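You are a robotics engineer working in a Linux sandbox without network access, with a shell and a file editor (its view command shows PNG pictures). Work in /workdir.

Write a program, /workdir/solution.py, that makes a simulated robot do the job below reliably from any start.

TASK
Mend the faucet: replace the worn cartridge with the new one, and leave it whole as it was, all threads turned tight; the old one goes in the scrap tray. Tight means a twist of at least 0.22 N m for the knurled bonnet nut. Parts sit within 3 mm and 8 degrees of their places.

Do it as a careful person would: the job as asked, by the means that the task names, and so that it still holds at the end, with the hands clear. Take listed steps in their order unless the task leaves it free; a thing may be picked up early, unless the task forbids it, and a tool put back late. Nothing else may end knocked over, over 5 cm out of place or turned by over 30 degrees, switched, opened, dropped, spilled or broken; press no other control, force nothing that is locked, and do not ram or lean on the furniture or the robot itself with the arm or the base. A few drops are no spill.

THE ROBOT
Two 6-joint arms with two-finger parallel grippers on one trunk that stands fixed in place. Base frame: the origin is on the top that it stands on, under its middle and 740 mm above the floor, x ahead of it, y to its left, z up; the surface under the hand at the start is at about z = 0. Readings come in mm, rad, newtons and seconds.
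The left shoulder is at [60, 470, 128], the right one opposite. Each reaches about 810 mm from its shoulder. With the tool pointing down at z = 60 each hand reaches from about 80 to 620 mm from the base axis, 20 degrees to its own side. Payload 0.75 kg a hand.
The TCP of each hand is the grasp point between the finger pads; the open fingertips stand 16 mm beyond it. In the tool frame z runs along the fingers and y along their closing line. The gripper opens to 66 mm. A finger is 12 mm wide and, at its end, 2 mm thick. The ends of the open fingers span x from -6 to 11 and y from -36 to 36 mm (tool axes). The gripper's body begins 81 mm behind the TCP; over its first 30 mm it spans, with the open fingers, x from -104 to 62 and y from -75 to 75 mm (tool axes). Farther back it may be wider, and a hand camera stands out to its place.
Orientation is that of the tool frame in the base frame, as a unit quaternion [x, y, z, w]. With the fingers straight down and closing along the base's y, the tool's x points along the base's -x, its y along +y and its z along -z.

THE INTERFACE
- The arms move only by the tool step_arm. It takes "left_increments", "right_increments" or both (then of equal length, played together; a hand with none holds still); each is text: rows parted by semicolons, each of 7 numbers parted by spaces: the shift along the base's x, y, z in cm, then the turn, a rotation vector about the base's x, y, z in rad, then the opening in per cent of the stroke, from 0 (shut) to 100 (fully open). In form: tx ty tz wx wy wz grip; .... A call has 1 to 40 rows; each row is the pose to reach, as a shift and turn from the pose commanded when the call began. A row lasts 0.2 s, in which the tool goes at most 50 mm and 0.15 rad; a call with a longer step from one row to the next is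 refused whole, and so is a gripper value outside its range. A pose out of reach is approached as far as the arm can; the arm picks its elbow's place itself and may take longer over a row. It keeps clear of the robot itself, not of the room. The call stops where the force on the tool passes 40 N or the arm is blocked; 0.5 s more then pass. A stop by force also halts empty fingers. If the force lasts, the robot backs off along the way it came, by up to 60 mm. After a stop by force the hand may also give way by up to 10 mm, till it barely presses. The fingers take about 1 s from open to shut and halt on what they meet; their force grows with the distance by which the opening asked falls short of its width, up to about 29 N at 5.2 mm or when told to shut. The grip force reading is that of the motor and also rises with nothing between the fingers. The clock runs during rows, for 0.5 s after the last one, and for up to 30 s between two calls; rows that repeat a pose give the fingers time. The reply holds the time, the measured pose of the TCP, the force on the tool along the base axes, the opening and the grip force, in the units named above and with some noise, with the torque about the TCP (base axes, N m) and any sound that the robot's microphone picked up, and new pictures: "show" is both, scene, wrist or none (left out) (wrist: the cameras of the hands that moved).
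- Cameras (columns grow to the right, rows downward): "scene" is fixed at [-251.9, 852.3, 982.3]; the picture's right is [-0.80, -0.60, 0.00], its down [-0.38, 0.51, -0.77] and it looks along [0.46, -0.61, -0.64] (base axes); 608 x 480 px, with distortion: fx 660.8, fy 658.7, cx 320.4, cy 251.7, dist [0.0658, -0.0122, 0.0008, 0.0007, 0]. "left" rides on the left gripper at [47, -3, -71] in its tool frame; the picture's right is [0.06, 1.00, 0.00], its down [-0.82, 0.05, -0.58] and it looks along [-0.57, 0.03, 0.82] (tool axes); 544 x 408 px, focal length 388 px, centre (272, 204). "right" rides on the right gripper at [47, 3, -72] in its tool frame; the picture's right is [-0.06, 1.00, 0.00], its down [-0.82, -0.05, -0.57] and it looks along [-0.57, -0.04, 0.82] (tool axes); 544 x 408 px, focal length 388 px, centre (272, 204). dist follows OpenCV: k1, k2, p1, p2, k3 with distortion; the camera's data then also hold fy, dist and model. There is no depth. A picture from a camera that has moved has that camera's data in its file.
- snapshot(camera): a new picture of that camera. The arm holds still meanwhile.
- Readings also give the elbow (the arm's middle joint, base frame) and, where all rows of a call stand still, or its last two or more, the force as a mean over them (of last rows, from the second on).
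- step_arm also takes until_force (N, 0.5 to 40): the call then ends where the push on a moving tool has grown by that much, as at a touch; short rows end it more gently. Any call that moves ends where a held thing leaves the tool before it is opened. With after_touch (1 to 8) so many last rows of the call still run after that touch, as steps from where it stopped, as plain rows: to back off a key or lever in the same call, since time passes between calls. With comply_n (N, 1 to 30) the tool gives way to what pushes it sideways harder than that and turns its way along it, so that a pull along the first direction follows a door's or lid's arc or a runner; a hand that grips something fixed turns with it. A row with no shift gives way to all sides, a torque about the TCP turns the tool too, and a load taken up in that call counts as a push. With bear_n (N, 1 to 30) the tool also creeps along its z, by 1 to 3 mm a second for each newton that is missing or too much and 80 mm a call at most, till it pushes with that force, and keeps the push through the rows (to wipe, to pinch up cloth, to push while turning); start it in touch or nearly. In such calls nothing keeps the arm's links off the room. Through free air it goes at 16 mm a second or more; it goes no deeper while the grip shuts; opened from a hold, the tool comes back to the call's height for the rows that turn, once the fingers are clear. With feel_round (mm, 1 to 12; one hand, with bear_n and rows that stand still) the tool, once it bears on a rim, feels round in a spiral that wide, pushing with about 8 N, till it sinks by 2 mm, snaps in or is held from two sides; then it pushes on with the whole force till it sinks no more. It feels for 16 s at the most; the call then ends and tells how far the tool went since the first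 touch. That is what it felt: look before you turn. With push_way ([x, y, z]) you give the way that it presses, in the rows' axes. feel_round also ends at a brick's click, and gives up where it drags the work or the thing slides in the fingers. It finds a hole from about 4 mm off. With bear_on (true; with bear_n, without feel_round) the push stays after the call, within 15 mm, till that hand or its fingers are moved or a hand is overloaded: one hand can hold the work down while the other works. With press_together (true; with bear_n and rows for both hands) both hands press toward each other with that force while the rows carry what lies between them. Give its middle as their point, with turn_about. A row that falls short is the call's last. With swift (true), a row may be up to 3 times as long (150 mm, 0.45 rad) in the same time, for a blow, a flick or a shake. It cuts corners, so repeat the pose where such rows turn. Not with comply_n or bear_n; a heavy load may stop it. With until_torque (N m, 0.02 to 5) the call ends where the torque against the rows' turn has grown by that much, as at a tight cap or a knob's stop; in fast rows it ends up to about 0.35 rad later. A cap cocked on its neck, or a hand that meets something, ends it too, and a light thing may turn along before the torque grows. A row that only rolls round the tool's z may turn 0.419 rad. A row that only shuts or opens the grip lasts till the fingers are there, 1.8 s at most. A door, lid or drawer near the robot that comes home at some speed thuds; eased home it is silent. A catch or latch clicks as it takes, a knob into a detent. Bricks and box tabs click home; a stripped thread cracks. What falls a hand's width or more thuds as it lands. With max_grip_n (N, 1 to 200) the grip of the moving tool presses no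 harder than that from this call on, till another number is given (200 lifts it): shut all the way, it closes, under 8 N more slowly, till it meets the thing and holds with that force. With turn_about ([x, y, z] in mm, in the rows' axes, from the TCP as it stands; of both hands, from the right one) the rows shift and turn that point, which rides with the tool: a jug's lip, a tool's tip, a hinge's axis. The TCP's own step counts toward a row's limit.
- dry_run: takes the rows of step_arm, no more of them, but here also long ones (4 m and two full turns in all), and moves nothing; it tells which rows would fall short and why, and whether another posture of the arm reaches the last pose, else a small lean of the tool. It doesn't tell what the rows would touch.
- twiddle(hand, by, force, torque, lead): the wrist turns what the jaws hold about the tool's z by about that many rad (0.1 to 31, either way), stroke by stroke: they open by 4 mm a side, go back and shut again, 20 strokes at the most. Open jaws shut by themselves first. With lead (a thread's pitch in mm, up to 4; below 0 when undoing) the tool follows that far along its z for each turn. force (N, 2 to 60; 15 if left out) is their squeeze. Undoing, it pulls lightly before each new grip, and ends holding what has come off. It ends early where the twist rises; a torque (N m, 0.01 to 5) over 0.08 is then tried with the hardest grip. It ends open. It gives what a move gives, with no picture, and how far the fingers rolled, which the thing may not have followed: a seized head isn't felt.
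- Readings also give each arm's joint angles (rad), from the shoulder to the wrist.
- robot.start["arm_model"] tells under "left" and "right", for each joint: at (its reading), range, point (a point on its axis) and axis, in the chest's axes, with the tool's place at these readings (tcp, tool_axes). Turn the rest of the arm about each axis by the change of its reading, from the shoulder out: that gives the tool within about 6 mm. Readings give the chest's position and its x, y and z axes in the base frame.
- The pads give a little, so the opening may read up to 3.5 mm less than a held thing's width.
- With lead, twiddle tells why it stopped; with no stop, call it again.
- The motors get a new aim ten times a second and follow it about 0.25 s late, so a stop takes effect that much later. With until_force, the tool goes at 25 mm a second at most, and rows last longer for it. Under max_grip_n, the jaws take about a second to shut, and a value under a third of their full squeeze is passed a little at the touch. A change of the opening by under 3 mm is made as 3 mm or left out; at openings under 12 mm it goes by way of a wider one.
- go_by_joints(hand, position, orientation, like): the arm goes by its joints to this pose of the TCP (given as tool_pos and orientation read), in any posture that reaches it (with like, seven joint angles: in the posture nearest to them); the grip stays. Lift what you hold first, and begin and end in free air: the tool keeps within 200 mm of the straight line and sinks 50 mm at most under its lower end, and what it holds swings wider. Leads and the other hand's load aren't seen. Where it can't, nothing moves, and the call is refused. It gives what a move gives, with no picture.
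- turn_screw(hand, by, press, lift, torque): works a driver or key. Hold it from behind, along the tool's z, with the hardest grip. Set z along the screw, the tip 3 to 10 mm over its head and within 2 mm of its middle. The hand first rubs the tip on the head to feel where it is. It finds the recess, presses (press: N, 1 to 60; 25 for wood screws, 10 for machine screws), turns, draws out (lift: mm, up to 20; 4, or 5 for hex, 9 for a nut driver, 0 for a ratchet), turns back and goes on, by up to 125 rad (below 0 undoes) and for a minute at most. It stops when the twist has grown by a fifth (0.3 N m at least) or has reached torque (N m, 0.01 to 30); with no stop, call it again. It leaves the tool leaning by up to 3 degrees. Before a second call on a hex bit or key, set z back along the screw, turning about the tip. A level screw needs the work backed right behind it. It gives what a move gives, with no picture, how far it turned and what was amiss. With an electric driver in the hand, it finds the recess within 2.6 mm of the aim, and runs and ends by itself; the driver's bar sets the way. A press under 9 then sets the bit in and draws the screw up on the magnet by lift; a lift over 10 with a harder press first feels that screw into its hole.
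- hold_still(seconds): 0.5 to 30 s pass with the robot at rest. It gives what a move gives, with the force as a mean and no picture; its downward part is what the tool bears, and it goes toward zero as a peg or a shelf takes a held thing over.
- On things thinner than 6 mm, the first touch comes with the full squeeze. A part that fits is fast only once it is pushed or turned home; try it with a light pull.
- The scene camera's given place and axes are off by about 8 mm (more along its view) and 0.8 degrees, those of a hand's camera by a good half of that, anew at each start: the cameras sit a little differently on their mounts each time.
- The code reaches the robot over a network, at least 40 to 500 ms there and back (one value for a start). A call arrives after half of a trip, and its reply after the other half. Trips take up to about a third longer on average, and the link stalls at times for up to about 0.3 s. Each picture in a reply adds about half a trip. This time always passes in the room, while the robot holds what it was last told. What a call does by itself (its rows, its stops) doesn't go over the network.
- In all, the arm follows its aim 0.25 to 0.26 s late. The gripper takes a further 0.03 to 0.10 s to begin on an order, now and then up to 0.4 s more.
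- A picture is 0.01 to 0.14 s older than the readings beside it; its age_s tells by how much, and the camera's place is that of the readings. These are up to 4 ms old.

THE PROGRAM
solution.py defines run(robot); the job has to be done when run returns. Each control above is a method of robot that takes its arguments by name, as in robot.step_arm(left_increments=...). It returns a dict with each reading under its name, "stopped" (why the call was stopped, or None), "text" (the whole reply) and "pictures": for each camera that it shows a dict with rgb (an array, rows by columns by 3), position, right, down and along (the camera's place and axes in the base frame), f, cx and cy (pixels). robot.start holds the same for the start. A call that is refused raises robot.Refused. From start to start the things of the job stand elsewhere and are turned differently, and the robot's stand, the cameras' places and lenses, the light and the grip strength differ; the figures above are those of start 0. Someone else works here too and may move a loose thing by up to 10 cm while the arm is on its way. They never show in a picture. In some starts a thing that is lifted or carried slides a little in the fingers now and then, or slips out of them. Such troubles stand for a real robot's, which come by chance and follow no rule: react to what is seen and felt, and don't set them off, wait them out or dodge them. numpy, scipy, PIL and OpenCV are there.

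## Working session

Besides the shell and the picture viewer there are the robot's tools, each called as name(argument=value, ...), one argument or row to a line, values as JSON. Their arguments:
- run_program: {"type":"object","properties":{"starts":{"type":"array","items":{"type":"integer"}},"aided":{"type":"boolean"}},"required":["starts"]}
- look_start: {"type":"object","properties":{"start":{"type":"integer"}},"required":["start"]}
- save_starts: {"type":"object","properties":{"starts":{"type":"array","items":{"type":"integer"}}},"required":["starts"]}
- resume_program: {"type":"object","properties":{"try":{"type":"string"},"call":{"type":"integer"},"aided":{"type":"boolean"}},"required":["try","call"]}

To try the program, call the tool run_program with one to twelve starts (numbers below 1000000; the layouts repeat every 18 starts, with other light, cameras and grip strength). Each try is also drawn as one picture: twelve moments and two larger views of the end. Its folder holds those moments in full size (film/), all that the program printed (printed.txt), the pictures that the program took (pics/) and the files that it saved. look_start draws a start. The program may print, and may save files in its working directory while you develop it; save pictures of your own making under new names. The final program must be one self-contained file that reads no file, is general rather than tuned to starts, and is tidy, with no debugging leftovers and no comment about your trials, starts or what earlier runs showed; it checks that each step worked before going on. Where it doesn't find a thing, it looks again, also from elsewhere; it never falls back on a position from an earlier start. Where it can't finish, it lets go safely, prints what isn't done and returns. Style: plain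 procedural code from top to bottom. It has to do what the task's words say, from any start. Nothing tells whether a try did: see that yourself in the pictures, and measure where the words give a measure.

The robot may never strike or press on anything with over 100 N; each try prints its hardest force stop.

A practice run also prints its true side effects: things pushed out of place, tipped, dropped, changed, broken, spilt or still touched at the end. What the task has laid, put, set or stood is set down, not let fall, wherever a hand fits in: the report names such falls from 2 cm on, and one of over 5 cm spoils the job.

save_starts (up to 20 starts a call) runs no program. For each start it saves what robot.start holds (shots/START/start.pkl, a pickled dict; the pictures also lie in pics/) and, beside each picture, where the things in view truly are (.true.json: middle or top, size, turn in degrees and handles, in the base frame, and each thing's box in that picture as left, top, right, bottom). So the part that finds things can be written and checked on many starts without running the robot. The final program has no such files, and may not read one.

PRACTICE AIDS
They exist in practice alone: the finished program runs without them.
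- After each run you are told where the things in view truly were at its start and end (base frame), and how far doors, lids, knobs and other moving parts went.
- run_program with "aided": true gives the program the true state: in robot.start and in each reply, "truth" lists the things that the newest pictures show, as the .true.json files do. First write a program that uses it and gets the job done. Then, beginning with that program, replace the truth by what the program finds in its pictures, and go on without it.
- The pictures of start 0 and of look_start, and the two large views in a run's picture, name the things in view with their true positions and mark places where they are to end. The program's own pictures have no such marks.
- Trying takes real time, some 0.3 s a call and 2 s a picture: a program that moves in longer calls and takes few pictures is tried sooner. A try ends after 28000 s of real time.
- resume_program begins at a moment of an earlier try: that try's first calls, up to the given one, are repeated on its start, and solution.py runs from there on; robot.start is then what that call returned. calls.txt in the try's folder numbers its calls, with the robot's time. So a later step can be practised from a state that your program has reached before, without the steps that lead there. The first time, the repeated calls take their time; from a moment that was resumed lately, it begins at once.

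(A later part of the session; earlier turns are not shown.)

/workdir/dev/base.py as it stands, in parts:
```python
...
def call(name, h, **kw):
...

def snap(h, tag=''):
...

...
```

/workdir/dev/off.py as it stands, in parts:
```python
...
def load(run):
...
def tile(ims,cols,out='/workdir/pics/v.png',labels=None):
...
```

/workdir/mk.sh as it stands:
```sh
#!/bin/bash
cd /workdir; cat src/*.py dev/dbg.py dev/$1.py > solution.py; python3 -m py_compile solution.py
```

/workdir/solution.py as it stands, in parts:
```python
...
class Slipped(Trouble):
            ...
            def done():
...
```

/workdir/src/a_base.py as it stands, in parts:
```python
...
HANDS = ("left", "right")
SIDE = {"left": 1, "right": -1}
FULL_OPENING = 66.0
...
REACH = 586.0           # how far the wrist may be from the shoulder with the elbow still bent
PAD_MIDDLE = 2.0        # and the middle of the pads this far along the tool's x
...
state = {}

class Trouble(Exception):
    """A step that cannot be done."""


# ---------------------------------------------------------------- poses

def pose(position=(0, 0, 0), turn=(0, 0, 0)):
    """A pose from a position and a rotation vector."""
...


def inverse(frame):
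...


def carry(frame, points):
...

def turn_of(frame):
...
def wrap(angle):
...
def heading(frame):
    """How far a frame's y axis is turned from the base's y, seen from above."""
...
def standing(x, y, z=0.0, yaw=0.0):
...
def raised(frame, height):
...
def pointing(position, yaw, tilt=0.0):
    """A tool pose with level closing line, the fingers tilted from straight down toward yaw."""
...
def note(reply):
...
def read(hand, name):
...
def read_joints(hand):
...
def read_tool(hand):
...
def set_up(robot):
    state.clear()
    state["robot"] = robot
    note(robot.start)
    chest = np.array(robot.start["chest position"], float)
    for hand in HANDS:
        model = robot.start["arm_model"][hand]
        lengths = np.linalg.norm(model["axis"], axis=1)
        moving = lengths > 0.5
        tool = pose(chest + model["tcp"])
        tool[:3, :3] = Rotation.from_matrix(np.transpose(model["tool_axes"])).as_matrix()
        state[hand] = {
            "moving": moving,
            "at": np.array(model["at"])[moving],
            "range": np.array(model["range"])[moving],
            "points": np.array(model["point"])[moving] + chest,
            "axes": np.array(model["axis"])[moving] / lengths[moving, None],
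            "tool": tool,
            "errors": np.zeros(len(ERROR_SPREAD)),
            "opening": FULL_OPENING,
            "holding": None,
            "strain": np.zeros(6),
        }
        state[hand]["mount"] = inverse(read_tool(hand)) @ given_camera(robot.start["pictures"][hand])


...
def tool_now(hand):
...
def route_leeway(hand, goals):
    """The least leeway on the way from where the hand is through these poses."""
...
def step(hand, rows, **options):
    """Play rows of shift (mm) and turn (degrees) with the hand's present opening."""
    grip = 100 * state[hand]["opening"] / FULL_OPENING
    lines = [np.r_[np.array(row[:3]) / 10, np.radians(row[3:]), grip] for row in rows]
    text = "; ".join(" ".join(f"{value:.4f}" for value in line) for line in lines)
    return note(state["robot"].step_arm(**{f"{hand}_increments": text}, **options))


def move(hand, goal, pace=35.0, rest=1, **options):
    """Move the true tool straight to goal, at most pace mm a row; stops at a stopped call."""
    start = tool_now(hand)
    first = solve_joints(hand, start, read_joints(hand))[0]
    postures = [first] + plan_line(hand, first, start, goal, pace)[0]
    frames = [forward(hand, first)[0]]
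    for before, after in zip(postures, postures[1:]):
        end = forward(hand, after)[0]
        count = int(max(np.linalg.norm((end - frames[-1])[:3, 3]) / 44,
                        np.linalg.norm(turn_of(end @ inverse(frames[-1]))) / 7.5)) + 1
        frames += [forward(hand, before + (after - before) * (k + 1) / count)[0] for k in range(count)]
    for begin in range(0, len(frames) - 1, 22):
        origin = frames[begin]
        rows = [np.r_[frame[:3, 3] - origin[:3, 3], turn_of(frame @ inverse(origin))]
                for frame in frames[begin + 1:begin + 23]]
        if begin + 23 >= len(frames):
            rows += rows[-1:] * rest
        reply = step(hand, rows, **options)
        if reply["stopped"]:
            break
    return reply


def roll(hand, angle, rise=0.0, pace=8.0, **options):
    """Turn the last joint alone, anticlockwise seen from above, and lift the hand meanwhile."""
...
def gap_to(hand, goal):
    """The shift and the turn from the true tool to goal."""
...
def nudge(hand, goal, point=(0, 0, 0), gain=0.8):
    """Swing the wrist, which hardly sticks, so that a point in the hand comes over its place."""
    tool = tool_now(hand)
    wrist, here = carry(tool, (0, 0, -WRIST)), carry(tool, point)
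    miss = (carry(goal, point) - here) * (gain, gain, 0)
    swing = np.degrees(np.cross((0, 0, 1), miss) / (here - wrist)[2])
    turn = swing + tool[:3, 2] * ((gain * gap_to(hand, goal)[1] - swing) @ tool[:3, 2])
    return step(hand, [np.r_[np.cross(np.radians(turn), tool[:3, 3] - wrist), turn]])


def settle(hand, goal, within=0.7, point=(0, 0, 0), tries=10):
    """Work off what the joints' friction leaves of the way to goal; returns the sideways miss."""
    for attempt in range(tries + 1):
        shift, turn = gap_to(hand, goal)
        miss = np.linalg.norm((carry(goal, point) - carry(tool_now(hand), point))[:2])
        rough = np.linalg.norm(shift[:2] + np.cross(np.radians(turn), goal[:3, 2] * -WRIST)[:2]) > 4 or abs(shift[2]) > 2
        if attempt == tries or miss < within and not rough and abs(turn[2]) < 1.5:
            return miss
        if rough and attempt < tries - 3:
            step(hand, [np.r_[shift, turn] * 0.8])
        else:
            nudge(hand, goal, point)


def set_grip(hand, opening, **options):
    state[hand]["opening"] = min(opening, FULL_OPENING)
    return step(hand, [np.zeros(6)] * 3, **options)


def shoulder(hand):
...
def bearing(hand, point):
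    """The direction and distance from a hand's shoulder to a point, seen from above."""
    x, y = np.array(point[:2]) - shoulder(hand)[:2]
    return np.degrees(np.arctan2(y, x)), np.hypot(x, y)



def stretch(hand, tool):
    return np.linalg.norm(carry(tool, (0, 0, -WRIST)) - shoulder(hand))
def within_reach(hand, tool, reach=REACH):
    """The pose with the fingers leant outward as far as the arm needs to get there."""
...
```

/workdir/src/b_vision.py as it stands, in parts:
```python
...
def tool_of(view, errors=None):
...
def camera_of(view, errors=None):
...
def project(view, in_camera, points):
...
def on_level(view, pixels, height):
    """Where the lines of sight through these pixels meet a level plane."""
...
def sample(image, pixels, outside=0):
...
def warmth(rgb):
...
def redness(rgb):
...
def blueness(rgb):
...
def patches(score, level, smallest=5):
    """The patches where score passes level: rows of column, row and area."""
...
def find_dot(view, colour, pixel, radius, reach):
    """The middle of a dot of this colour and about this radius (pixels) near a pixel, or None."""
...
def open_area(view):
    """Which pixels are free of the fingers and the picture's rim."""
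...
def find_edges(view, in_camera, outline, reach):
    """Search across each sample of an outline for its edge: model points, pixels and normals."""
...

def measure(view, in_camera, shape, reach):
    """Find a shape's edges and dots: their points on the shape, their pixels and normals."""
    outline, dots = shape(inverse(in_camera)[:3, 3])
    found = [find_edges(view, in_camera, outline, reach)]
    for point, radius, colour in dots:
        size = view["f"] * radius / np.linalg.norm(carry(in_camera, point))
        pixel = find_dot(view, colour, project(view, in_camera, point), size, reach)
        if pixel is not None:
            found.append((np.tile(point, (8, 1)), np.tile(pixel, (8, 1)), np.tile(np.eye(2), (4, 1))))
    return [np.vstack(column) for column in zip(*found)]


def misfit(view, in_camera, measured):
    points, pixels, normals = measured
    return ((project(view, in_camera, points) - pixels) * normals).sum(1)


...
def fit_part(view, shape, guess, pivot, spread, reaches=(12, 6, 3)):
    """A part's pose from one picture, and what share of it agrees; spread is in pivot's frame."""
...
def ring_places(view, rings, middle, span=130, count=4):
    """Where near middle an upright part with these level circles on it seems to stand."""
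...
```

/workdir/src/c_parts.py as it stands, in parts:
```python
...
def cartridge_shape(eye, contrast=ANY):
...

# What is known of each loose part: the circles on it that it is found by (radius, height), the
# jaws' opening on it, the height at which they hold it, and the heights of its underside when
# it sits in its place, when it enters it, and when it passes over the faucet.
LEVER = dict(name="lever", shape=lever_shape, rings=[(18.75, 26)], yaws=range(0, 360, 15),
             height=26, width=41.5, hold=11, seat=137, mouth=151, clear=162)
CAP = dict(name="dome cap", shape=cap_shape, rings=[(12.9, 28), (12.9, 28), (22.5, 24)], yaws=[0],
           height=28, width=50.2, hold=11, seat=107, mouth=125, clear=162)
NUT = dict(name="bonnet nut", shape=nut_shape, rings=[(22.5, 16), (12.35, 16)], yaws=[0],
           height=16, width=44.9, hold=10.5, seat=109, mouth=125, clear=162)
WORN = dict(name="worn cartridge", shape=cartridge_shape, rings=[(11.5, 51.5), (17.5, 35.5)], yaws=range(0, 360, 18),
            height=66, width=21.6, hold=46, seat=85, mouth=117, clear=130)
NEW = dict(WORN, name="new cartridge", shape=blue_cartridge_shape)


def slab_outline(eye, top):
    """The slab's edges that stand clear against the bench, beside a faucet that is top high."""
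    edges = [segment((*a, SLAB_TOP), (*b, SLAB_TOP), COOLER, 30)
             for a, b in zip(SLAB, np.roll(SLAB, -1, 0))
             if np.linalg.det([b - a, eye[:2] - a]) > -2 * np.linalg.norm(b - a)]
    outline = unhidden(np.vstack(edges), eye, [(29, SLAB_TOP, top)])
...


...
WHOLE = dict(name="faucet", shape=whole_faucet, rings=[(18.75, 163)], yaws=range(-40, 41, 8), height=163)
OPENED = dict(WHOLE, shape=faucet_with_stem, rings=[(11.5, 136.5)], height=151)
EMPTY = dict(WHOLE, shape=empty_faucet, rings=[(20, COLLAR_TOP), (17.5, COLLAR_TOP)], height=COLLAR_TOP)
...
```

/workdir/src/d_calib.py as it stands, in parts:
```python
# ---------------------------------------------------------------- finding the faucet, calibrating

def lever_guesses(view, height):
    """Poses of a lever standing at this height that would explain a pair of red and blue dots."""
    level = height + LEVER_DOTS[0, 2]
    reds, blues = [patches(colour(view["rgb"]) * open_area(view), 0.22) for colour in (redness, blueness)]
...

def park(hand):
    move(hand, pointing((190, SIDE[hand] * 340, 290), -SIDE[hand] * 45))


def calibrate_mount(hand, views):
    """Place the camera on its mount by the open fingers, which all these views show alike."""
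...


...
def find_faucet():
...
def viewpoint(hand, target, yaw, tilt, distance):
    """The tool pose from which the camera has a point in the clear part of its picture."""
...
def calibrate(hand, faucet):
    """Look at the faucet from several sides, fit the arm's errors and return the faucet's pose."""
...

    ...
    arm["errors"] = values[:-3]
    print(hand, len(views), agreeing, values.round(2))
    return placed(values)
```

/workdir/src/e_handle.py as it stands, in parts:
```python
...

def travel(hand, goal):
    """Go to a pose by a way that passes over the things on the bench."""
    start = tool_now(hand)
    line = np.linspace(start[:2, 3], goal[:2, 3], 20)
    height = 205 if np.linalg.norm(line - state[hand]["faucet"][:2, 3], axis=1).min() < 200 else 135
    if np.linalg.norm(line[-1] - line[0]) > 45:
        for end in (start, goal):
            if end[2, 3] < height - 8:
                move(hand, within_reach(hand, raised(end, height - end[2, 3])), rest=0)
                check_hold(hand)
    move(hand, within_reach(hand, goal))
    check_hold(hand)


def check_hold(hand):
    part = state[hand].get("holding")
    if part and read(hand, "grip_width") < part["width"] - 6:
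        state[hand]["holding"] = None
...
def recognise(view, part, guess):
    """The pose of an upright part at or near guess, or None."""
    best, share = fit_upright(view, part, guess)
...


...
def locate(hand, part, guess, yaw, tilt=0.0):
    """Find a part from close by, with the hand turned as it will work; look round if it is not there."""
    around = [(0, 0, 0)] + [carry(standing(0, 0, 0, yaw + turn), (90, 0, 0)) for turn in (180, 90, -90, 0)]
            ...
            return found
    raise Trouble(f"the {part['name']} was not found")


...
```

View /workdir/pics/v.png

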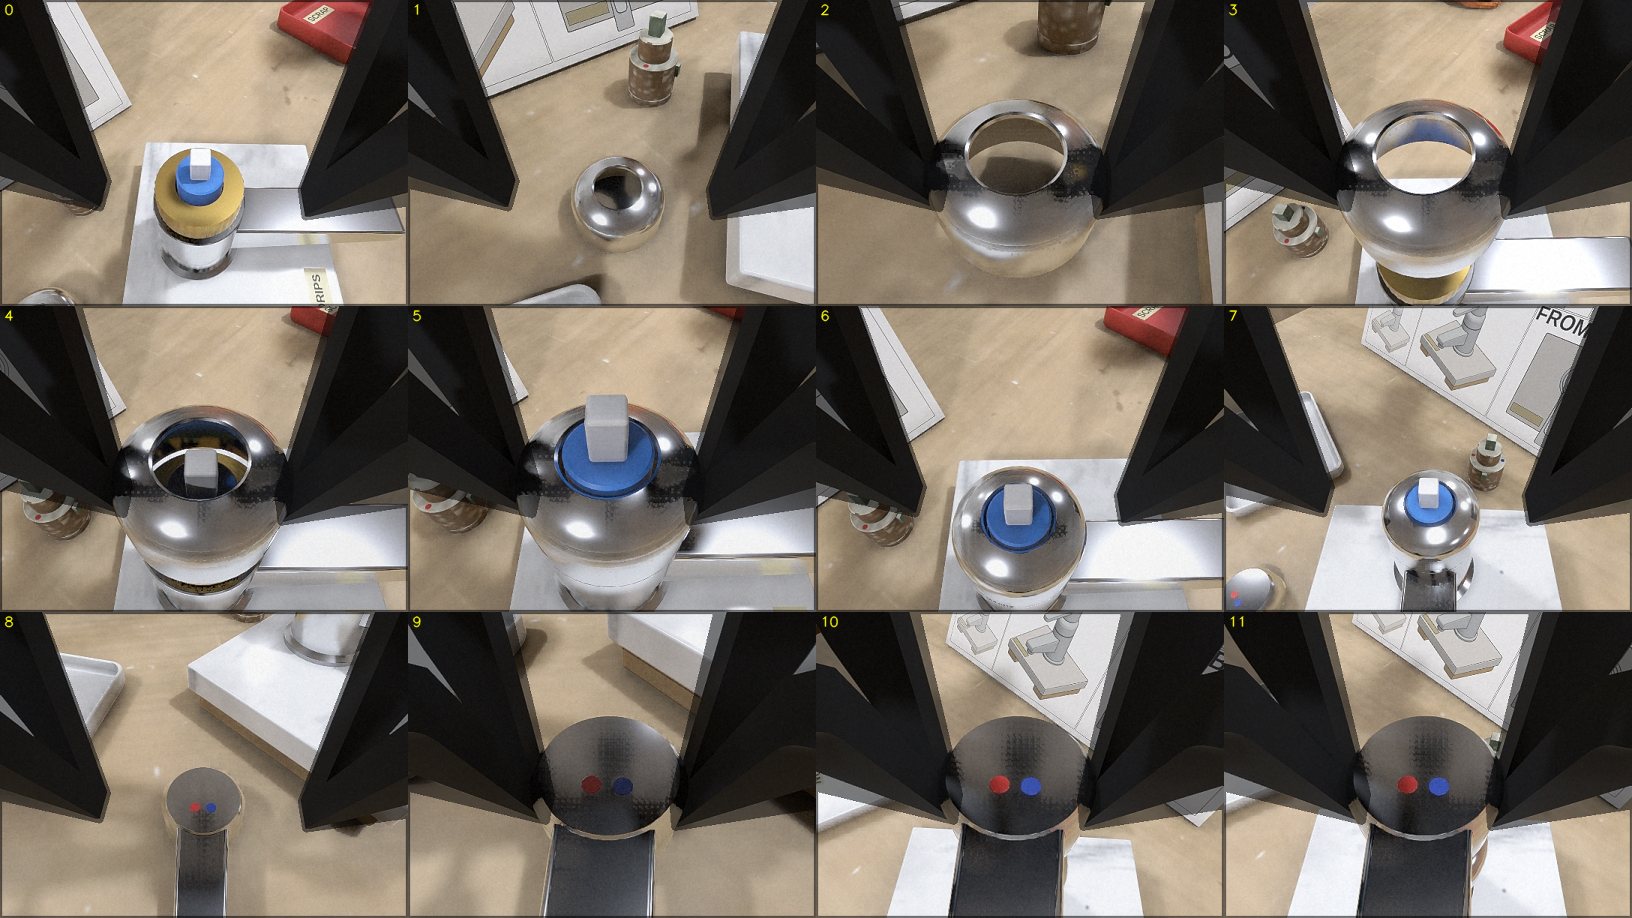

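```bash
cd /workdir; python3 - <<'E'
s=open('src/a_base.py').read()
s=s.replace('''class Trouble(Exception):
    """A step that cannot be done."""
''','''class Trouble(Exception):
    """A step that cannot be done."""


class Setback(Trouble):
    """A step that went amiss and is worth another try."""
''')
s=s.replace('''            "holding": None,
            "strain": np.zeros(6),
''','''            "holding": None,
            "strain": np.zeros(6),
            "parked": False,
''')
s=s.replace('''    return note(state["robot"].step_arm(**{f"{hand}_increments": text}, **options))

''','''    state[hand]["parked"] = False
    return note(state["robot"].step_arm(**{f"{hand}_increments": text}, **options))


def glide(hand, row, rest=0):
    """Shift and turn by one row's worth, in as many rows as that takes."""
    count = int(max(np.linalg.norm(row[:3]) / 20, np.linalg.norm(row[3:]) / 5)) + 1
    return step(hand, [row * min((k + 1) / count, 1) for k in range(count + rest)])


def check_hold(hand):
    part = state[hand]["holding"]
    if part and read(hand, "grip_width") < part["width"] - 6:
        raise Setback(f"the {part['name']} slipped out of the {hand} hand")

''')
s=s.replace('''def move(hand, goal, pace=35.0, rest=1, **options):
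    """Move the true tool straight to goal, at most pace mm a row; stops at a stopped call."""''','''def move(hand, goal, pace=35.0, rest=1):
    """Move the true tool straight to goal, at most pace mm a row."""''')
s=s.replace('''        reply = step(hand, rows, **options)
        if reply["stopped"]:
            break
    return reply
''','''        stopped = step(hand, rows)["stopped"]
        check_hold(hand)
        if stopped:
            raise Setback(f"the {hand} hand was stopped on its way ({stopped})")
''')
s=s.replace("    return step(hand, [np.r_[np.cross(np.radians(turn), tool[:3, 3] - wrist), turn]])","    glide(hand, np.r_[np.cross(np.radians(turn), tool[:3, 3] - wrist), turn])")
s=s.replace("            step(hand, [np.r_[shift, turn] * 0.8])","            glide(hand, np.r_[shift, turn] * 0.8)")
s=s.replace('''def set_grip(hand, opening, **options):
    state[hand]["opening"] = min(opening, FULL_OPENING)
    return step(hand, [np.zeros(6)] * 3, **options)''','''def set_grip(hand, opening):
    state[hand]["opening"] = opening
    step(hand, [np.zeros(6)] * 3)''')
s=s.replace("np.hypot(x, y)\n\n\n\n","np.hypot(x, y)\n\n\n")
open('src/a_base.py','w').write(s)

s=open('src/b_vision.py').read()
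old=s[s.index('def measure('):s.index('def misfit(')]
new='''def find_dots(view, in_camera, dots, reach):
    """Those dots of a shape that show: their points on the shape and their pixels."""
    found = []
    for point, radius, colour in dots:
        size = view["f"] * radius / np.linalg.norm(carry(in_camera, point))
        pixel = find_dot(view, colour, project(view, in_camera, point), size, reach)
        if pixel is not None:
            found.append((point, pixel))
    return found


def measure(view, in_camera, shape, reach):
    """Find a shape's edges and dots: their points on the shape, their pixels and normals."""
    outline, dots = shape(inverse(in_camera)[:3, 3])
    found = [find_edges(view, in_camera, outline, reach)]
    for point, pixel in find_dots(view, in_camera, dots, reach):
        found.append((np.tile(point, (8, 1)), np.tile(pixel, (8, 1)), np.tile(np.eye(2), (4, 1))))
    return [np.vstack(column) for column in zip(*found)]


'''
s=s.replace(old,new)
open('src/b_vision.py','w').write(s)

s=open('src/c_parts.py').read()
s=s.replace('''height=16, width=44.9, hold=10.5, seat=109, mouth=125, clear=162)''','''height=16, width=44.9, hold=10.5, seat=113.5, mouth=126, clear=162)''')
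s=s.replace('''NEW = dict(WORN, name="new cartridge", shape=blue_cartridge_shape)
''','''NEW = dict(WORN, name="new cartridge", shape=blue_cartridge_shape)
THREAD_PITCH, THREAD_TURNS = 1.5, 3.0       # the nut's seat is where its thread begins
''')
open('src/c_parts.py','w').write(s)

s=open('src/d_calib.py').read()
old=s[s.index('def park('):s.index('def calibrate_mount(')]
new='''def travel(hand, goal):
    """Go to a pose by a way that passes over the things on the bench."""
    start = tool_now(hand)
    if np.linalg.norm((goal - start)[:2, 3]) > 45 or abs(wrap(heading(goal) - heading(start))) > 45:
        for end in (start, goal):
            if end[2, 3] < TRAVEL_HEIGHT - 8:
                move(hand, within_reach(hand, raised(end, TRAVEL_HEIGHT - end[2, 3])), rest=0)
    move(hand, within_reach(hand, goal))


def park(hand):
    if not state[hand]["parked"]:
        travel(hand, pointing(shoulder(hand) + (210, 0, 150), 0))
        state[hand]["parked"] = True


'''
s=s.replace(old,new)
s=s.replace('''# ---------------------------------------------------------------- finding the faucet, calibrating
''','''# ---------------------------------------------------------------- finding the faucet, calibrating

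TRAVEL_HEIGHT = 205.0

''')
s=s.replace("    print(hand, len(views), agreeing, values.round(2))\n","")
open('src/d_calib.py','w').write(s)
E
cat > src/e_find.py <<'E'

# ---------------------------------------------------------------- finding the other things

def fit_upright(view, part, guess, reaches=(12, 6, 3)):
    return fit_part(view, part["shape"], guess, raised(guess, 0.8 * part["height"]), (4, 4, 2, 0.4, 0.4, 4), reaches)


def recognise(view, part, guess):
    """The pose of an upright part at or near guess, or None."""
    best, share = fit_upright(view, part, guess)
    if share < 0.75:
        for place in ring_places(view, part["rings"], guess[:3, 3]):
            for yaw in part["yaws"]:
                found, agreeing = fit_upright(view, part, standing(*place, heading(guess) + yaw), (8, 4, 3))
                if agreeing > share:
                    best, share = found, agreeing
            if share > 0.75:
                break
    if share > 0.6 and abs(best[2, 3] - guess[2, 3]) < 6:
        top = carry(best, (0, 0, 0.8 * part["height"]))
        return standing(top[0], top[1], best[2, 3], heading(best))
    return None


def look_at(hand, target, yaw, tilt, distance, floor):
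    """Look at a point from this distance, with the TCP no lower than floor."""
    goal = viewpoint(hand, target, yaw, tilt, distance)
    for _ in range(3):
        goal = within_reach(hand, raised(goal, max(floor - goal[2, 3], 0)))
        goal = pose(target - carry(goal @ state[hand]["mount"], np.array([0, -0.1, 1]) * distance)) @ goal
    travel(hand, raised(goal, max(floor - goal[2, 3], 0)))
    state["view"] = look(hand)
    return state["view"]


def locate(hand, part, guess, yaw, tilt=0.0):
    """Find a part from close by, with the hand turned as it will work; look round if it is not there."""
    around = [(0, 0, 0)] + [carry(standing(0, 0, 0, yaw + turn), (90, 0, 0)) for turn in (180, 90, -90, 0)]
    floor = guess[2, 3] + part["height"] + 30
    for shift, distance in [((0, 0, 0), 150)] + [(shift, 230) for shift in around]:
        top = carry(guess, (0, 0, 0.8 * part["height"]))
        view = look_at(hand, top + shift, yaw, tilt, distance, floor if distance == 150 else max(floor, 185))
        found = recognise(view, part, guess)
        if found is not None and (distance > 150 or np.linalg.norm((found - guess)[:2, 3]) > 20):
            top = carry(found, (0, 0, 0.8 * part["height"]))
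            found = recognise(look_at(hand, top, yaw, tilt, 150, floor), part, found)
        if found is not None:
            return found
    raise Setback(f"the {part['name']} was not found")


def locate_faucet(hand, yaw, tilt):
    before = state[hand]["faucet"]
    found = locate(hand, state["stage"], before, yaw, tilt)
    for each in HANDS:
        state[each]["faucet"] = found @ inverse(before) @ state[each]["faucet"]
    return found


def survey(hand, x, y, swing=0.0):
    """A wide view of the bench round a point."""
    return look_at(hand, np.array([x, y, 0.0]), bearing(hand, (x, y))[0] + swing, -15, 330, TRAVEL_HEIGHT)


def search_points(hand):
    return [(x, SIDE[hand] * y) for x, y in ((300, 300), (380, 250), (260, 400), (220, 200), (400, 400), (330, 120))]


def spot_new_cartridge(hand):
    """Roughly where the blue cartridge stands."""
    for x, y in search_points(hand):
        view = survey(hand, x, y)
        blues = patches(blueness(view["rgb"]) * open_area(view), 0.3, smallest=300)
        for blue in blues[np.argsort(-blues[:, 2])]:
            guess = standing(*on_level(view, blue[:2], 35)[0, :2], TRAY_FLOOR)
            found = recognise(view, NEW, guess)
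            if found is not None:
                return found
    raise Trouble("the new cartridge was not found")


def find_key(hand, place):
    """A cartridge's pose, with the red dot telling the four sides of its stem apart."""
    for swing in (0, 120, -120, 60, -60):
        place = locate(hand, NEW, place, bearing(hand, place[:2, 3])[0] + swing)
        for quarter in (0, 90, 180, 270):
            turned = place @ pose(turn=(0, 0, quarter))
            in_camera = inverse(camera_of(state["view"])) @ turned
            if find_dots(state["view"], in_camera, cartridge_shape(inverse(in_camera)[:3, 3])[1], 5):
                return turned
    raise Setback("the new cartridge's mark was not found")


def red_area(view):
    """The middle and the sides of the largest red patch in a view, at the height of a tray."""
    red = ((redness(view["rgb"]) > 0.42) & (open_area(view) > 0)).astype(np.uint8)
    red = cv2.morphologyEx(red, cv2.MORPH_OPEN, np.ones((3, 3)))
    count, labels, stats, _ = cv2.connectedComponentsWithStats(cv2.dilate(red, np.ones((15, 15))))
    if count < 2 or stats[1:, cv2.CC_STAT_AREA].max() < 2500:
        return None, None
    pixels = np.argwhere((labels == 1 + stats[1:, cv2.CC_STAT_AREA].argmax()) & (red > 0))[:, ::-1]
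    middle, sides, _ = cv2.minAreaRect(on_level(view, pixels, 22)[:, :2].astype(np.float32))
    return np.array(middle), np.sort(sides)


def find_scrap_tray(hand):
    """The middle of the red tray."""
    for point in state["scrap"] + search_points(hand):
        for swing in (0, 0, 40):
            middle, sides = red_area(survey(hand, *point, swing))
            if middle is None:
                break
            if np.abs(sides - SCRAP_TRAY).max() < 25:
                state["scrap"] = [middle]
                return middle
            point = middle
    raise Trouble("the scrap tray was not found")


def map_bench(hand):
    """Points on the hand's side of the bench, and how far bare wood reaches round each."""
    grid = np.stack(np.meshgrid(np.arange(-80, 500, 5), SIDE[hand] * np.arange(40, 480, 5), [0]), -1)[:, :, 0]
    bare = np.zeros(grid.shape[:2], bool)
    for x, y in ((40, 230), (150, 230), (300, 230)):
        view = survey(hand, x, SIDE[hand] * y)
        pixels = project(view, inverse(camera_of(view)), grid)
        shades = sample(cv2.medianBlur(warmth(view["rgb"]).astype(np.float32), 5), pixels)
        seen = sample(open_area(view), pixels) > 0
        state.setdefault("wood", np.median(shades[seen & (np.linalg.norm(grid - (x, SIDE[hand] * y, 0), axis=2) < 100)]))
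        bare |= seen & (np.abs(shades - state["wood"]) < 0.22)
    bare = cv2.morphologyEx(bare.astype(np.uint8), cv2.MORPH_CLOSE, np.ones((2, 2)))
    return grid[..., :2].reshape(-1, 2), 5 * cv2.distanceTransform(np.pad(bare, 1), cv2.DIST_L2, 5)[1:-1, 1:-1].ravel()


def footprint(part, place):
    """Points on the bench that a part covers, give or take 25 mm."""
    return carry(place, [(0, -length, 0) for length in ((0, 30, 60, 85) if part is LEVER else (0,))])[:, :2]


def free_spot(hand, part):
    """A pose on bare wood with room round it for the part and the open hand."""
    if "bench" not in state[hand]:
        state[hand]["bench"] = map_bench(hand)
    points, room = state[hand]["bench"]
    for other in PARTS:
        if other is not part and other["name"] in state["places"]:
            for point in footprint(other, state["places"][other["name"]]):
                room = np.minimum(room, np.linalg.norm(points - point, axis=1) - 25)
    faucet = state[hand]["faucet"]
    away = np.linalg.norm(points - shoulder(hand)[:2], axis=1)
    margin = np.min([room - 50, away - 170, 500 - away, np.linalg.norm(points, axis=1) - 165,
                     np.linalg.norm(points - faucet[:2, 3], axis=1) - 135,
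                     np.linalg.norm(points - carry(faucet, (0, -110, 0))[:2], axis=1) - 105], axis=0)
    for index in np.argsort(points[:, 0] / 100 - np.minimum(margin, 16)):
        if margin[index] < 0:
            break
        natural = bearing(hand, points[index])[0] + heading(tool_now(hand) @ state[hand]["grip"]) - heading(tool_now(hand))
        for swing in (0, 30, -30, 60, -60, 90, -90, 120, -120):
            place = standing(*points[index], 0, natural + swing)
            nearest = [np.linalg.norm(points - point, axis=1).argmin() for point in footprint(part, place)]
            if room[nearest].min() > 28:
                return place
    raise Trouble(f"there is no room to set the {part['name']} down")

E
rm src/e_handle.py
cat > src/f_handle.py <<'E'

# ---------------------------------------------------------------- handling parts

def grasp_pose(part, place, yaw, tilt):
    """The tool's pose for holding a part that stands at place; the nut is held on the wrist's axis."""
    middle = 0 if part is NUT else PAD_MIDDLE
    return pointing(carry(place, (0, 0, part["hold"] + tilt / 20)), yaw, tilt) @ pose((-middle, 0, -8))


def approach(hand, part):
    """The hand's yaw and the least tilt with which it can lift a part out of its seat."""
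    faucet = state[hand]["faucet"]
    yaws = [bearing(hand, faucet[:2, 3])[0]]
    if part is LEVER:
        yaws = [heading(faucet) + side + swing for swing in (0, 15, -15, 30, -30) for side in (90, -90)]
    lifted = raised(faucet, part["mouth"] + 8)
    choices = [(tilt + rank, yaw, tilt) for rank, yaw in enumerate(yaws) for tilt in range(0, 50, 2)
               if stretch(hand, grasp_pose(part, lifted, yaw, tilt)) <= REACH]
    if not choices:
        raise Trouble(f"the faucet is out of the {hand} hand's reach")
    return min(choices)[1:]


def come_down(hand, goal, above, within=0.7, point=(0, 0, 0)):
    """Reach a pose from straight above, exactly enough over the last stretch."""
    travel(hand, raised(goal, above + 20))
    over = within_reach(hand, raised(goal, above))
    move(hand, over, rest=0)
    settle(hand, over, 1.5, point)
    move(hand, goal, pace=12, rest=0)
    settle(hand, goal, within, point)


def shut_on(hand, part):
    set_grip(hand, 0)
    if abs(read(hand, "grip_width") - part["width"]) > 3:
        raise Setback(f"the {hand} hand did not get hold of the {part['name']}")


def grasp(hand, part, place, yaw, tilt):
    come_down(hand, grasp_pose(part, place, yaw, tilt), part["height"] - part["hold"] + 16)
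    shut_on(hand, part)
    state[hand].update(holding=part, grip=inverse(tool_now(hand)) @ place, tilt=tilt)


def lift(hand, rise, pace=15):
    move(hand, within_reach(hand, raised(tool_now(hand), rise)), pace)


def open_hand(hand):
    """Take back what the arm was told to go and could not, so that it no longer presses, and let go."""
    if state[hand]["strain"].any():
        glide(hand, -state[hand]["strain"])
    state[hand].update(holding=None, strain=np.zeros(6))
    set_grip(hand, FULL_OPENING)


def check_grip(hand):
    """Measure how the held part lies in the fingers; returns the view."""
    arm, view = state[hand], look(hand)
    check_hold(hand)
    part, tool = arm["holding"], tool_of(view)
    pivot = tool @ pose((PAD_MIDDLE, 0, 8), (0, arm["tilt"], 0))
    best, share = None, 0
    for slide, swing in [(0, 0), (3, 0), (0, 7), (0, -7), (6, 0), (-3, 0), (3, 12), (3, -12), (9, 0)]:
        for twist in (0, -9, 9) if len(part["yaws"]) > 1 else (0,):
            guess = pivot @ pose((0, 0, slide), (0, swing, twist)) @ inverse(pivot) @ tool @ arm["grip"]
            found, agreeing = fit_part(view, part["shape"], guess, pivot, (3, 0.7, 3, 0.5, 3, 8), (14, 8, 4, 3, 3))
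            if agreeing > share:
                best, share = found, agreeing
        if share > 0.7:
            break
    if share > 0.45:
        arm["grip"] = inverse(tool) @ best
    state["share"] = share
    return view


def held_pose(hand):
    return tool_now(hand) @ state[hand]["grip"]


def underside(hand):
    return held_pose(hand)[2, 3]


def push_force(hand):
    return read(hand, "wrist_force")[2]


def creep(hand, stride, line=None):
    """A short step up or down: with the held part kept on the plumb line through a pose or,
    where its seat guides it, giving way sideways. Returns whether something was heard to snap."""
    tool = tool_now(hand)
    if line is None:
        force = read(hand, "wrist_force")[:2]
        row = np.r_[0.25 * force * max(0, 1 - 5 / max(np.linalg.norm(force), 0.01)), stride, 0, 0, 0]
    else:
        aside = (line - held_pose(hand))[:2, 3]
        aside *= 0.6 * max(0, 1 - 0.6 / max(np.linalg.norm(aside), 0.01))
        turn = turn_of(line @ inverse(held_pose(hand)))
        row = np.r_[aside, stride, 0.4 * (turn - np.clip(turn, -0.7, 0.7))]
    reply = glide(hand, row, rest=2)
    state[hand]["strain"] = state[hand]["strain"] + row + np.r_[gap_to(hand, tool)]
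    check_hold(hand)
    if reply["stopped"]:
        state[hand]["strain"] = np.zeros(6)
        raise Setback(f"the {hand} hand was stopped ({reply['stopped']})")
    return "snap" in reply["text"]


def hover(hand, place, gap, above, within):
    """Bring the held part to gap above a pose; returns the push that is read in free air."""
    grip = state[hand]["grip"]
    come_down(hand, raised(place, gap) @ inverse(grip), above, within, grip[:3, 3])
    state[hand]["strain"] = np.zeros(6)
    return np.clip(push_force(hand), 1, 8)


def set_down(hand, place):
    """Lower the held part till it stands at place, and let go of it."""
    part = state[hand]["holding"]
    free = hover(hand, place, 9, 12, 2.5)
    for _ in range(14):
        creep(hand, -2.5, place)
        if push_force(hand) > free + 5.5 or underside(hand) < place[2, 3] - 5:
            break
    if underside(hand) > place[2, 3] + 8:
        raise Setback(f"something is in the way of the {part['name']}")
    state["places"][part["name"]] = standing(*held_pose(hand)[:2, 3], place[2, 3], heading(held_pose(hand)))
    open_hand(hand)
    lift(hand, part["height"] - part["hold"] + 40)


def pick_up(hand, part, yaw, tilt):
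    """Take a part from the bench so that it will suit the faucet when the hand is at yaw."""
    place = state["places"][part["name"]]
    for _ in range(4):
        if part is NEW:
            place = find_key(hand, place)
        turned = yaw + heading(place) - heading(state[hand]["faucet"])
        found = locate(hand, part, place, turned, tilt)
        if part is NEW:
            found = found @ pose(turn=(0, 0, 90 * round(wrap(heading(place) - heading(found)) / 90)))
        still = np.linalg.norm((found - place)[:2, 3]) < 15 and abs(wrap(heading(found) - heading(place))) < 15
        place = state["places"][part["name"]] = found
        if still:
            break
    grasp(hand, part, place, yaw + heading(place) - heading(state[hand]["faucet"]), tilt)
    lift(hand, 30, pace=8)
    check_grip(hand)


def draw_out(hand, part, most):
    """Pull the held part up out of its seat, with a force of at most this much."""
    line = held_pose(hand)
    for _ in range(25):
        guided = push_force(hand) < -8
        creep(hand, 3.5, None if guided else line)
        if underside(hand) > part["mouth"] + 2:
            state[hand]["strain"] = np.zeros(6)
            return True
        if push_force(hand) < -most:
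            break
    return False


def take_off(hand, part, most=30):
    """Draw a part off the faucet; False if it holds fast."""
    yaw, tilt = approach(hand, part)
    faucet = locate_faucet(hand, yaw, tilt)
    grasp(hand, part, raised(faucet, part["seat"]), yaw, tilt)
    if not draw_out(hand, part, most):
        open_hand(hand)
        return False
    state["places"][part["name"]] = held_pose(hand)
    lift(hand, part["clear"] - underside(hand) + 5, pace=10)
    check_grip(hand)
    return True


def feel_in(hand, line, depth, force, offsets, guided=False):
    """Lower the held part to depth; where it catches, keep it pressed and try the offsets in turn."""
    for x, y, twist in offsets:
        idle = 0
        for _ in range(40):
            pressing = push_force(hand) > force or np.linalg.norm(read(hand, "wrist_force")) > 35
            idle += pressing
            if idle > (3 if len(offsets) > 1 else 1):
                break
            aim = line @ pose((x, y, 0), (0, 0, twist))
            if creep(hand, 0 if pressing else -2.5, None if guided else aim) or underside(hand) < depth:
                return True
    return False


def put_on(hand, part):
    """Fetch a part and start it into its seat; returns the seat's pose."""
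    yaw, tilt = approach(hand, part)
    faucet = locate_faucet(hand, yaw, tilt)
    seat = raised(faucet, part["seat"])
    if part is LEVER:
        stem, share = fit_upright(state["view"], dict(NEW, shape=stem_shape), raised(faucet, NEW["seat"]))
        if share > 0.6:
            seat = seat @ pose(turn=(0, 0, np.clip(wrap(heading(stem) - heading(seat)), -7, 7)))
    pick_up(hand, part, yaw, tilt)
    travel(hand, raised(faucet, part["clear"] + 8) @ inverse(state[hand]["grip"]))
    check_grip(hand)
    free = hover(hand, seat, part["mouth"] + 4 - part["seat"], part["clear"] - part["mouth"] - 18 if part["clear"] > part["mouth"] + 26 else 10, 0.6)
    offsets = [(0, 0, 0)] + [(0, 0, twist) for twist in (4, -4) if part is LEVER]
    offsets += [(radius * np.cos(angle), radius * np.sin(angle), 0)
                for radius in (1.8, 3.5) for angle in np.arange(6) * np.pi / 3 + radius]
    if not feel_in(hand, seat, faucet[2, 3] + part["entered"], free + 6, offsets):
        raise Setback(f"the {part['name']} does not enter its seat")
    return seat

E
python3 - <<'E'
s=open('/workdir/src/c_parts.py').read()
old=s[s.index('# What is known of each loose part'):s.index('def slab_outline')]
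new='''# What is known of each loose part: the circles on it that it is found by (radius, height), the
# turns that it is tried in, its height, the jaws' opening on it and the height at which they hold
# it. Then come heights of its underside: in its seat (for the nut, where its thread begins), well
# entered, at the seat's mouth, and passing over the faucet.
LEVER = dict(name="lever", shape=lever_shape, rings=[(18.75, 26)], yaws=range(0, 360, 15),
             height=26, width=41.5, hold=11, seat=137, entered=142, mouth=151, clear=162)
CAP = dict(name="dome cap", shape=cap_shape, rings=[(12.9, 28), (12.9, 28), (22.5, 24)], yaws=[0],
           height=28, width=50.2, hold=11, seat=107, entered=112, mouth=125, clear=162)
NUT = dict(name="bonnet nut", shape=nut_shape, rings=[(22.5, 16), (12.35, 16)], yaws=[0],
           height=16, width=44.9, hold=10.5, seat=113.5, entered=119, mouth=126, clear=162)
WORN = dict(name="worn cartridge", shape=cartridge_shape, rings=[(11.5, 51.5), (17.5, 35.5)], yaws=range(0, 360, 18),
            height=66, width=21.6, hold=46, seat=85, entered=110, mouth=117, clear=130)
NEW = dict(WORN, name="new cartridge", shape=blue_cartridge_shape)
PARTS = (LEVER, CAP, NUT, WORN, NEW)
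THREAD_PITCH, THREAD_TURNS = 1.5, 3.0
SCRAP_TRAY, TRAY_FLOOR = (130, 160), 4.0


'''
open('/workdir/src/c_parts.py','w').write(s.replace(old,new))
E
cat > src/g_job.py <<'E'

# ---------------------------------------------------------------- the nut's thread

STROKE = 280.0          # how far the wrist turns the nut with one grip
TIGHTENING = 0.38       # N m beyond what the wrist reads while the nut runs free


def nut_grip(hand, height, wound):
    """The tool's pose on the nut when its underside is at height and the wrist is wound this far."""
    faucet = state[hand]["faucet"]
    tool = grasp_pose(NUT, raised(faucet, height), bearing(hand, faucet[:2, 3])[0] + wound, 0)
    return within_reach(hand, tool, REACH + 10)


def turn_nut(hand, height, sense, **options):
    """One stroke on the nut, anticlockwise for sense 1; returns how far the wrist turned."""
    goal = nut_grip(hand, height, -sense * STROKE / 2)
    if np.linalg.norm(gap_to(hand, goal)[0]) > 12:
        come_down(hand, goal, 30, 1.0)
    else:
        roll(hand, -sense * STROKE / 2 - SIDE[hand] * np.degrees(read_joints(hand)[5]), pace=23)
        settle(hand, goal, 1.0)
    shut_on(hand, NUT)
    before = read_joints(hand)[5]
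    roll(hand, sense * STROKE, sense * THREAD_PITCH * STROKE / 360, **options)
    return abs(np.degrees(read_joints(hand)[5] - before))


def unscrew_nut(hand):
    """Undo the nut till it lifts off."""
    locate_faucet(hand, bearing(hand, state[hand]["faucet"][:2, 3])[0], 0)
    for _ in range(10):
        left = THREAD_TURNS + 0.1 - state["undone"] / 360
        state["undone"] += turn_nut(hand, NUT["seat"] - THREAD_PITCH * max(left, 0), 1)
        open_hand(hand)
        if state["undone"] > 360 * (THREAD_TURNS + 0.2):
            lift(hand, 40)
            if take_off(hand, NUT, most=13):
                return
    raise Trouble("the bonnet nut does not come off")


def start_nut(hand):
    """Set the nut on its thread and give it a first turn under a light push."""
    seat = put_on(hand, NUT)
    feel_in(hand, seat, seat[2, 3] - 1.5, 9, [(0, 0, 0)])
    for _ in range(2):
        move(hand, held_pose(hand) @ pose(turn=(0, 0, -35)) @ inverse(state[hand]["grip"]))
        feel_in(hand, seat @ pose(turn=(0, 0, heading(held_pose(hand)) - heading(seat))), seat[2, 3] - 1.5, 9, [(0, 0, 0)])
    if underside(hand) > seat[2, 3] + 2.5:
        raise Setback("the bonnet nut does not take the thread")
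    seated(hand, NUT)
    state["undone"] = 360 * THREAD_TURNS - 70


def twist(hand):
    return read(hand, "wrist_torque")[2]


def tighten_nut(hand):
    """Run the nut down till it bears, then turn it on by small steps till it is tight."""
    running = []
    for _ in range(10):
        height = NUT["seat"] - THREAD_PITCH * (THREAD_TURNS - max(state["undone"], 0) / 360)
        state["undone"] -= turn_nut(hand, height, -1, until_torque=0.15)
        if not state["reading"]["stopped"]:
            running.append(twist(hand))
        else:
            free = np.clip(np.median(running or [0.15]), 0.05, 0.3)
            twists = []
            for _ in range(20):
                glide(hand, np.r_[0, 0, 0, 1.5 * read_tool(hand)[:3, 2]], rest=3)
                twists.append(twist(hand) - free)
                if len(twists) > 1 and min(twists[-2:]) > TIGHTENING:
                    break
            if max(np.minimum(twists[1:], twists[:-1])) > TIGHTENING - 0.1:
                roll(hand, 2)
                open_hand(hand)
                lift(hand, 40)
                return
        open_hand(hand)
    raise Trouble("the bonnet nut does not get tight")


# ---------------------------------------------------------------- the job

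def seated(hand, part):
    open_hand(hand)
    del state["places"][part["name"]]


def prepare(_):
    """Find the faucet and calibrate both hands on it."""
    for hand in HANDS:
        park(hand)
    faucet = find_faucet()
    for hand in HANDS:
        state[hand]["faucet"] = calibrate(hand, faucet)
        park(hand)
    state["nearer"] = min(HANDS, key=lambda hand: bearing(hand, state[hand]["faucet"][:2, 3])[1])
    state[state["nearer"]]["bench"] = map_bench(state["nearer"])


def remove(hand, part):
    """Take a part in hand: off the faucet, or from where it has got to."""
    if part["name"] in state["places"]:
        pick_up(hand, part, *approach(hand, part))
    elif part is NUT:
        unscrew_nut(hand)
    elif not take_off(hand, part):
        raise Setback(f"the {part['name']} does not come off")
    state["stage"] = EMPTY if part is WORN else OPENED


def put_aside(hand, part):
    remove(hand, part)
    set_down(hand, free_spot(hand, part))


def scrap(hand, part):
    remove(hand, part)
    middle = find_scrap_tray(hand)
    check_grip(hand)
    outward = bearing(hand, middle)[0] + heading(held_pose(hand)) - heading(tool_now(hand))
    places = [standing(*middle, TRAY_FLOOR, outward + swing) for swing in (0, 45, -45, 90, -90)]
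    tools = [place @ inverse(state[hand]["grip"]) for place in places]
    rooms = [min(route_leeway(hand, [raised(tool, 150), tool]), 0.3) for tool in tools]
    set_down(hand, places[int(np.argmax(rooms))])
    if np.linalg.norm(find_scrap_tray(hand) - state["places"][part["name"]][:2, 3]) > 50:
        raise Setback(f"the {part['name']} is not in the scrap tray")


def fit_cartridge(hand, part):
    if part["name"] not in state["places"]:
        state["places"][part["name"]] = spot_new_cartridge(hand)
    seat = put_on(hand, part)
    feel_in(hand, seat, seat[2, 3] - 5, 30, [(0, 0, 0)], guided=True)
    if underside(hand) > seat[2, 3] + 2.5:
        twists = [(0, 0, twist) for twist in (4, -4, 8, -8, 12, -12)]
        if not feel_in(hand, seat, seat[2, 3] + 2, 28, twists):
            raise Setback("the new cartridge does not go home")
        feel_in(hand, seat, seat[2, 3] - 5, 30, [(0, 0, 0)], guided=True)
    seated(hand, part)
    state["stage"] = OPENED
    lift(hand, 45)


def screw_on(hand, part):
    if part["name"] in state["places"]:
        start_nut(hand)
    tighten_nut(hand)


def press_on(hand, part):
    seat = put_on(hand, part)
    if not feel_in(hand, seat, seat[2, 3] - 6, 32, [(0, 0, 0)], guided=True):
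        raise Setback(f"the {part['name']} does not snap home")
    seated(hand, part)
    state["stage"] = WHOLE if part is LEVER else OPENED
    lift(hand, 45)


def recover(hand):
    """Empty the hand after a setback and lift it clear."""
    raise Trouble("no recovery yet")


STEPS = [
    ("take off the lever", put_aside, None, LEVER),
    ("take off the dome cap", put_aside, None, CAP),
    ("unscrew the bonnet nut", put_aside, None, NUT),
    ("scrap the worn cartridge", scrap, "right", WORN),
    ("fit the new cartridge", fit_cartridge, "left", NEW),
    ("screw the bonnet nut tight", screw_on, None, NUT),
    ("press on the dome cap", press_on, None, CAP),
    ("press on the lever", press_on, None, LEVER),
]


def do_step(action, hand, part):
    hand = hand or state["nearer"]
    park(HANDS[hand == "left"])
    for attempt in range(5):
        try:
            return action(hand, part)
        except Setback as setback:
            print(f"Setback: {setback}")
            recover(hand)
    raise Trouble(f"the {part['name']} could not be handled")


def run(robot):
    set_up(robot)
    state.update(places={}, scrap=[], stage=WHOLE, undone=0.0)
    remaining = list(STEPS)
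    try:
        prepare(None)
        while remaining:
            do_step(*remaining[0][1:])
            remaining.pop(0)
        for hand in HANDS:
            park(hand)
    except (Trouble, robot.Refused) as trouble:
        print(f"Stopped: {trouble}. Not done: " + ", ".join(words for words, *_ in remaining))
E
cat > dev/dbg.py <<'E'


# ================= development only
import pickle, time, inspect, traceback
np.set_printoptions(precision=2, suppress=True, linewidth=170)
LOG = []
NCALL = [0]
VERBOSE = [False]
TRACE = open('trace.txt', 'a') if __name__ != '__main__' else None
def who(n=4):
    return '<'.join(f.function for f in inspect.stack(0)[2:12] if f.function not in ('wrapper', 'step', 'glide', '<module>', 'run_path', '_run_module_code', '_run_code'))[:n * 12]
def fmt(T): return 'None' if T is None else f"{T[:3,3].round(1)} yaw {heading(T):.1f} lean {np.degrees(T[:2,2]).round(1)}"
def extra():
    known = ('clock', 'left_', 'right_', 'chest', 'left joints', 'right joints', 'pictures')
    return ' | '.join(l[:150] for l in state['reading']['text'].split('\n') if not l.startswith(known))
def line_of(hand, tag=''):
    T = tool_now(hand); r = state['reading']
    u = f" u={held_pose(hand)[:3,3].round(1)}" if state[hand]['holding'] else ''
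    return f"{tag} {hand[0]} t={r['clock']} p={T[:3,3].round(1)} yaw={heading(T):.1f} z={np.degrees(T[:2,2]).round(1)}{u} F={r[hand+'_wrist_force']} T={r[hand+'_wrist_torque']} w={r[hand+'_grip_width']} {extra()}"
def say(hand, tag=''): out(line_of(hand, tag))
def out(text):
    print(text); TRACE.write('** ' + text + '\n'); TRACE.flush()
_look = look
def look(hand):
    v = _look(hand)
    LOG.append(dict({k: x for k, x in v.items() if k != 'rgb'}, raw=state['reading']['pictures'][hand]['rgb'], who=who(6), errors=state[hand]['errors'].copy(), mount=state[hand]['mount'].copy(), truth=state['reading'].get('truth'), clock=state['reading']['clock'], call=NCALL[0], grip=state[hand].get('grip'), holding=(state[hand]['holding'] or {}).get('name')))
    TRACE.write(f'   look {len(LOG) - 1} ' + truths('') + '\n')
    return v
_step = step
def step(hand, rows, **o):
    r = _step(hand, rows, **o); NCALL[0] += 1
    TRACE.write(line_of(hand, f'#{NCALL[0]} {who(2)}') + '\n'); TRACE.flush()
    if VERBOSE[0] or r['stopped'] or extra().strip(' |'): print(f'#{NCALL[0]} {who(3)} {extra()}')
    return r
def truths(*names):
    return '; '.join(f"{t['name']} {t['centre']} yaw {t['yaw']} tilt {t['tilt']} z {t['foot_top_z']}" for t in state['reading'].get('truth', []) if 'centre' in t and 'size' in t and any(n in t['name'] for n in names) and 'leaflet' not in t['name'] and 'white' not in t['name'])
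def show_truth(*names): out('    ' + truths(*names))
NAMED = {'lever': LEVER, 'dome cap': CAP, 'bonnet nut': NUT, 'worn cartridge': WORN, 'new cartridge': NEW, 'WHOLE': WHOLE, 'OPENED': OPENED, 'EMPTY': EMPTY}
def name_of(p): return next((k for k, v in NAMED.items() if v is p), None)
def snapshot_state():
    import copy
    st = {k: v for k, v in state.items() if k not in ('robot', 'reading', 'view')}
    for h in HANDS: st[h] = dict(st[h], holding=name_of(st[h]['holding']))
    st['stage'] = name_of(st.get('stage'))
    return copy.deepcopy(st)
MARKS = {}
def dump():
    pickle.dump(dict(log=LOG, state=snapshot_state(), marks=MARKS), open('log.pkl', 'wb'))
def restore(robot, run, call=None):
    d = pickle.load(open(f'/workdir/runs/{run}/log.pkl', 'rb'))
    old = d['state'] if call is None else d['marks'][call]
    state.clear(); state.update(old); state['robot'] = robot; note(robot.start)
    state['stage'] = NAMED.get(state.get('stage'))
    for h in HANDS: state[h]['holding'] = NAMED.get(state[h].get('holding'))
    NCALL[0] = call or 0
def watch(name, describe):
    inner = globals()[name]
    def wrapper(*a, **k):
        n = NCALL[0]
        result = inner(*a, **k)
        text = describe(result, n, *a, **k)
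        if text: out(f'  {name} #{NCALL[0]} {text}')
        return result
    globals()[name] = wrapper
FORCES = []
watch('creep', lambda r, n, hand, *a: FORCES.append((NCALL[0], push_force(hand), np.linalg.norm(read(hand, 'wrist_force')[:2]))))
def span(n):
    f = np.array([x[1:] for x in FORCES if x[0] > n] or [(0, 0)])
    return f'{len(f)} steps Fz {f[:,0].min():.0f}..{f[:,0].max():.0f} side {f[:,1].max():.0f}'
watch('calibrate', lambda r, n, hand, f: f"{hand} {fmt(r)} d={bearing(hand, r[:2,3])[1]:.0f} {state[hand]['errors'].round(1)}")
watch('locate', lambda r, n, hand, part, guess, yaw, tilt=0: f"{name_of(part)} {fmt(r)[:-13]} moved {(r - guess)[:3,3].round(1)} tilt {tilt} looks {sum(v['call'] > n for v in LOG)}")
watch('check_grip', lambda r, n, hand: f"{state['share']:.2f} {fmt(pose(turn=(0, 180 - state[hand]['tilt'], 0)) @ state[hand]['grip'])}")
watch('draw_out', lambda r, n, *a: f"{r} {span(n)}")
watch('feel_in', lambda r, n, hand, *a, **k: f"{r} {span(n)} u={held_pose(hand)[:3,3].round(1)}")
watch('set_down', lambda r, n, hand, place: f"{fmt(place)[:-13]} {span(n)}")
watch('turn_nut', lambda r, n, hand, *a, **k: f"{r:.0f} T={twist(hand)} F={read(hand, 'wrist_force')}")
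watch('find_scrap_tray', lambda r, n, hand: f"{r.round(0)} looks {sum(v['call'] > n for v in LOG)}")
_do_step = do_step
def do_step(action, hand, part):
    MARKS[NCALL[0]] = snapshot_state()
    out(f"== call {NCALL[0]} {action.__name__} {part['name']}")
    try: return _do_step(action, hand, part)
    finally: dump()
_run = run
def run(robot):
    try: _run(robot)
    finally: dump()
def go_on(robot, run, call, first):
    restore(robot, run, call)
    try:
        for _, *a in STEPS[first:]: do_step(*a)
        for hand in HANDS: park(hand)
    finally: dump()
E
echo "" > dev/full.py; ./mk.sh full; python3 -c "
import runpy; g=runpy.run_path('solution.py'); print('ok')"; rm -f trace.txt
```

```text
ok
```

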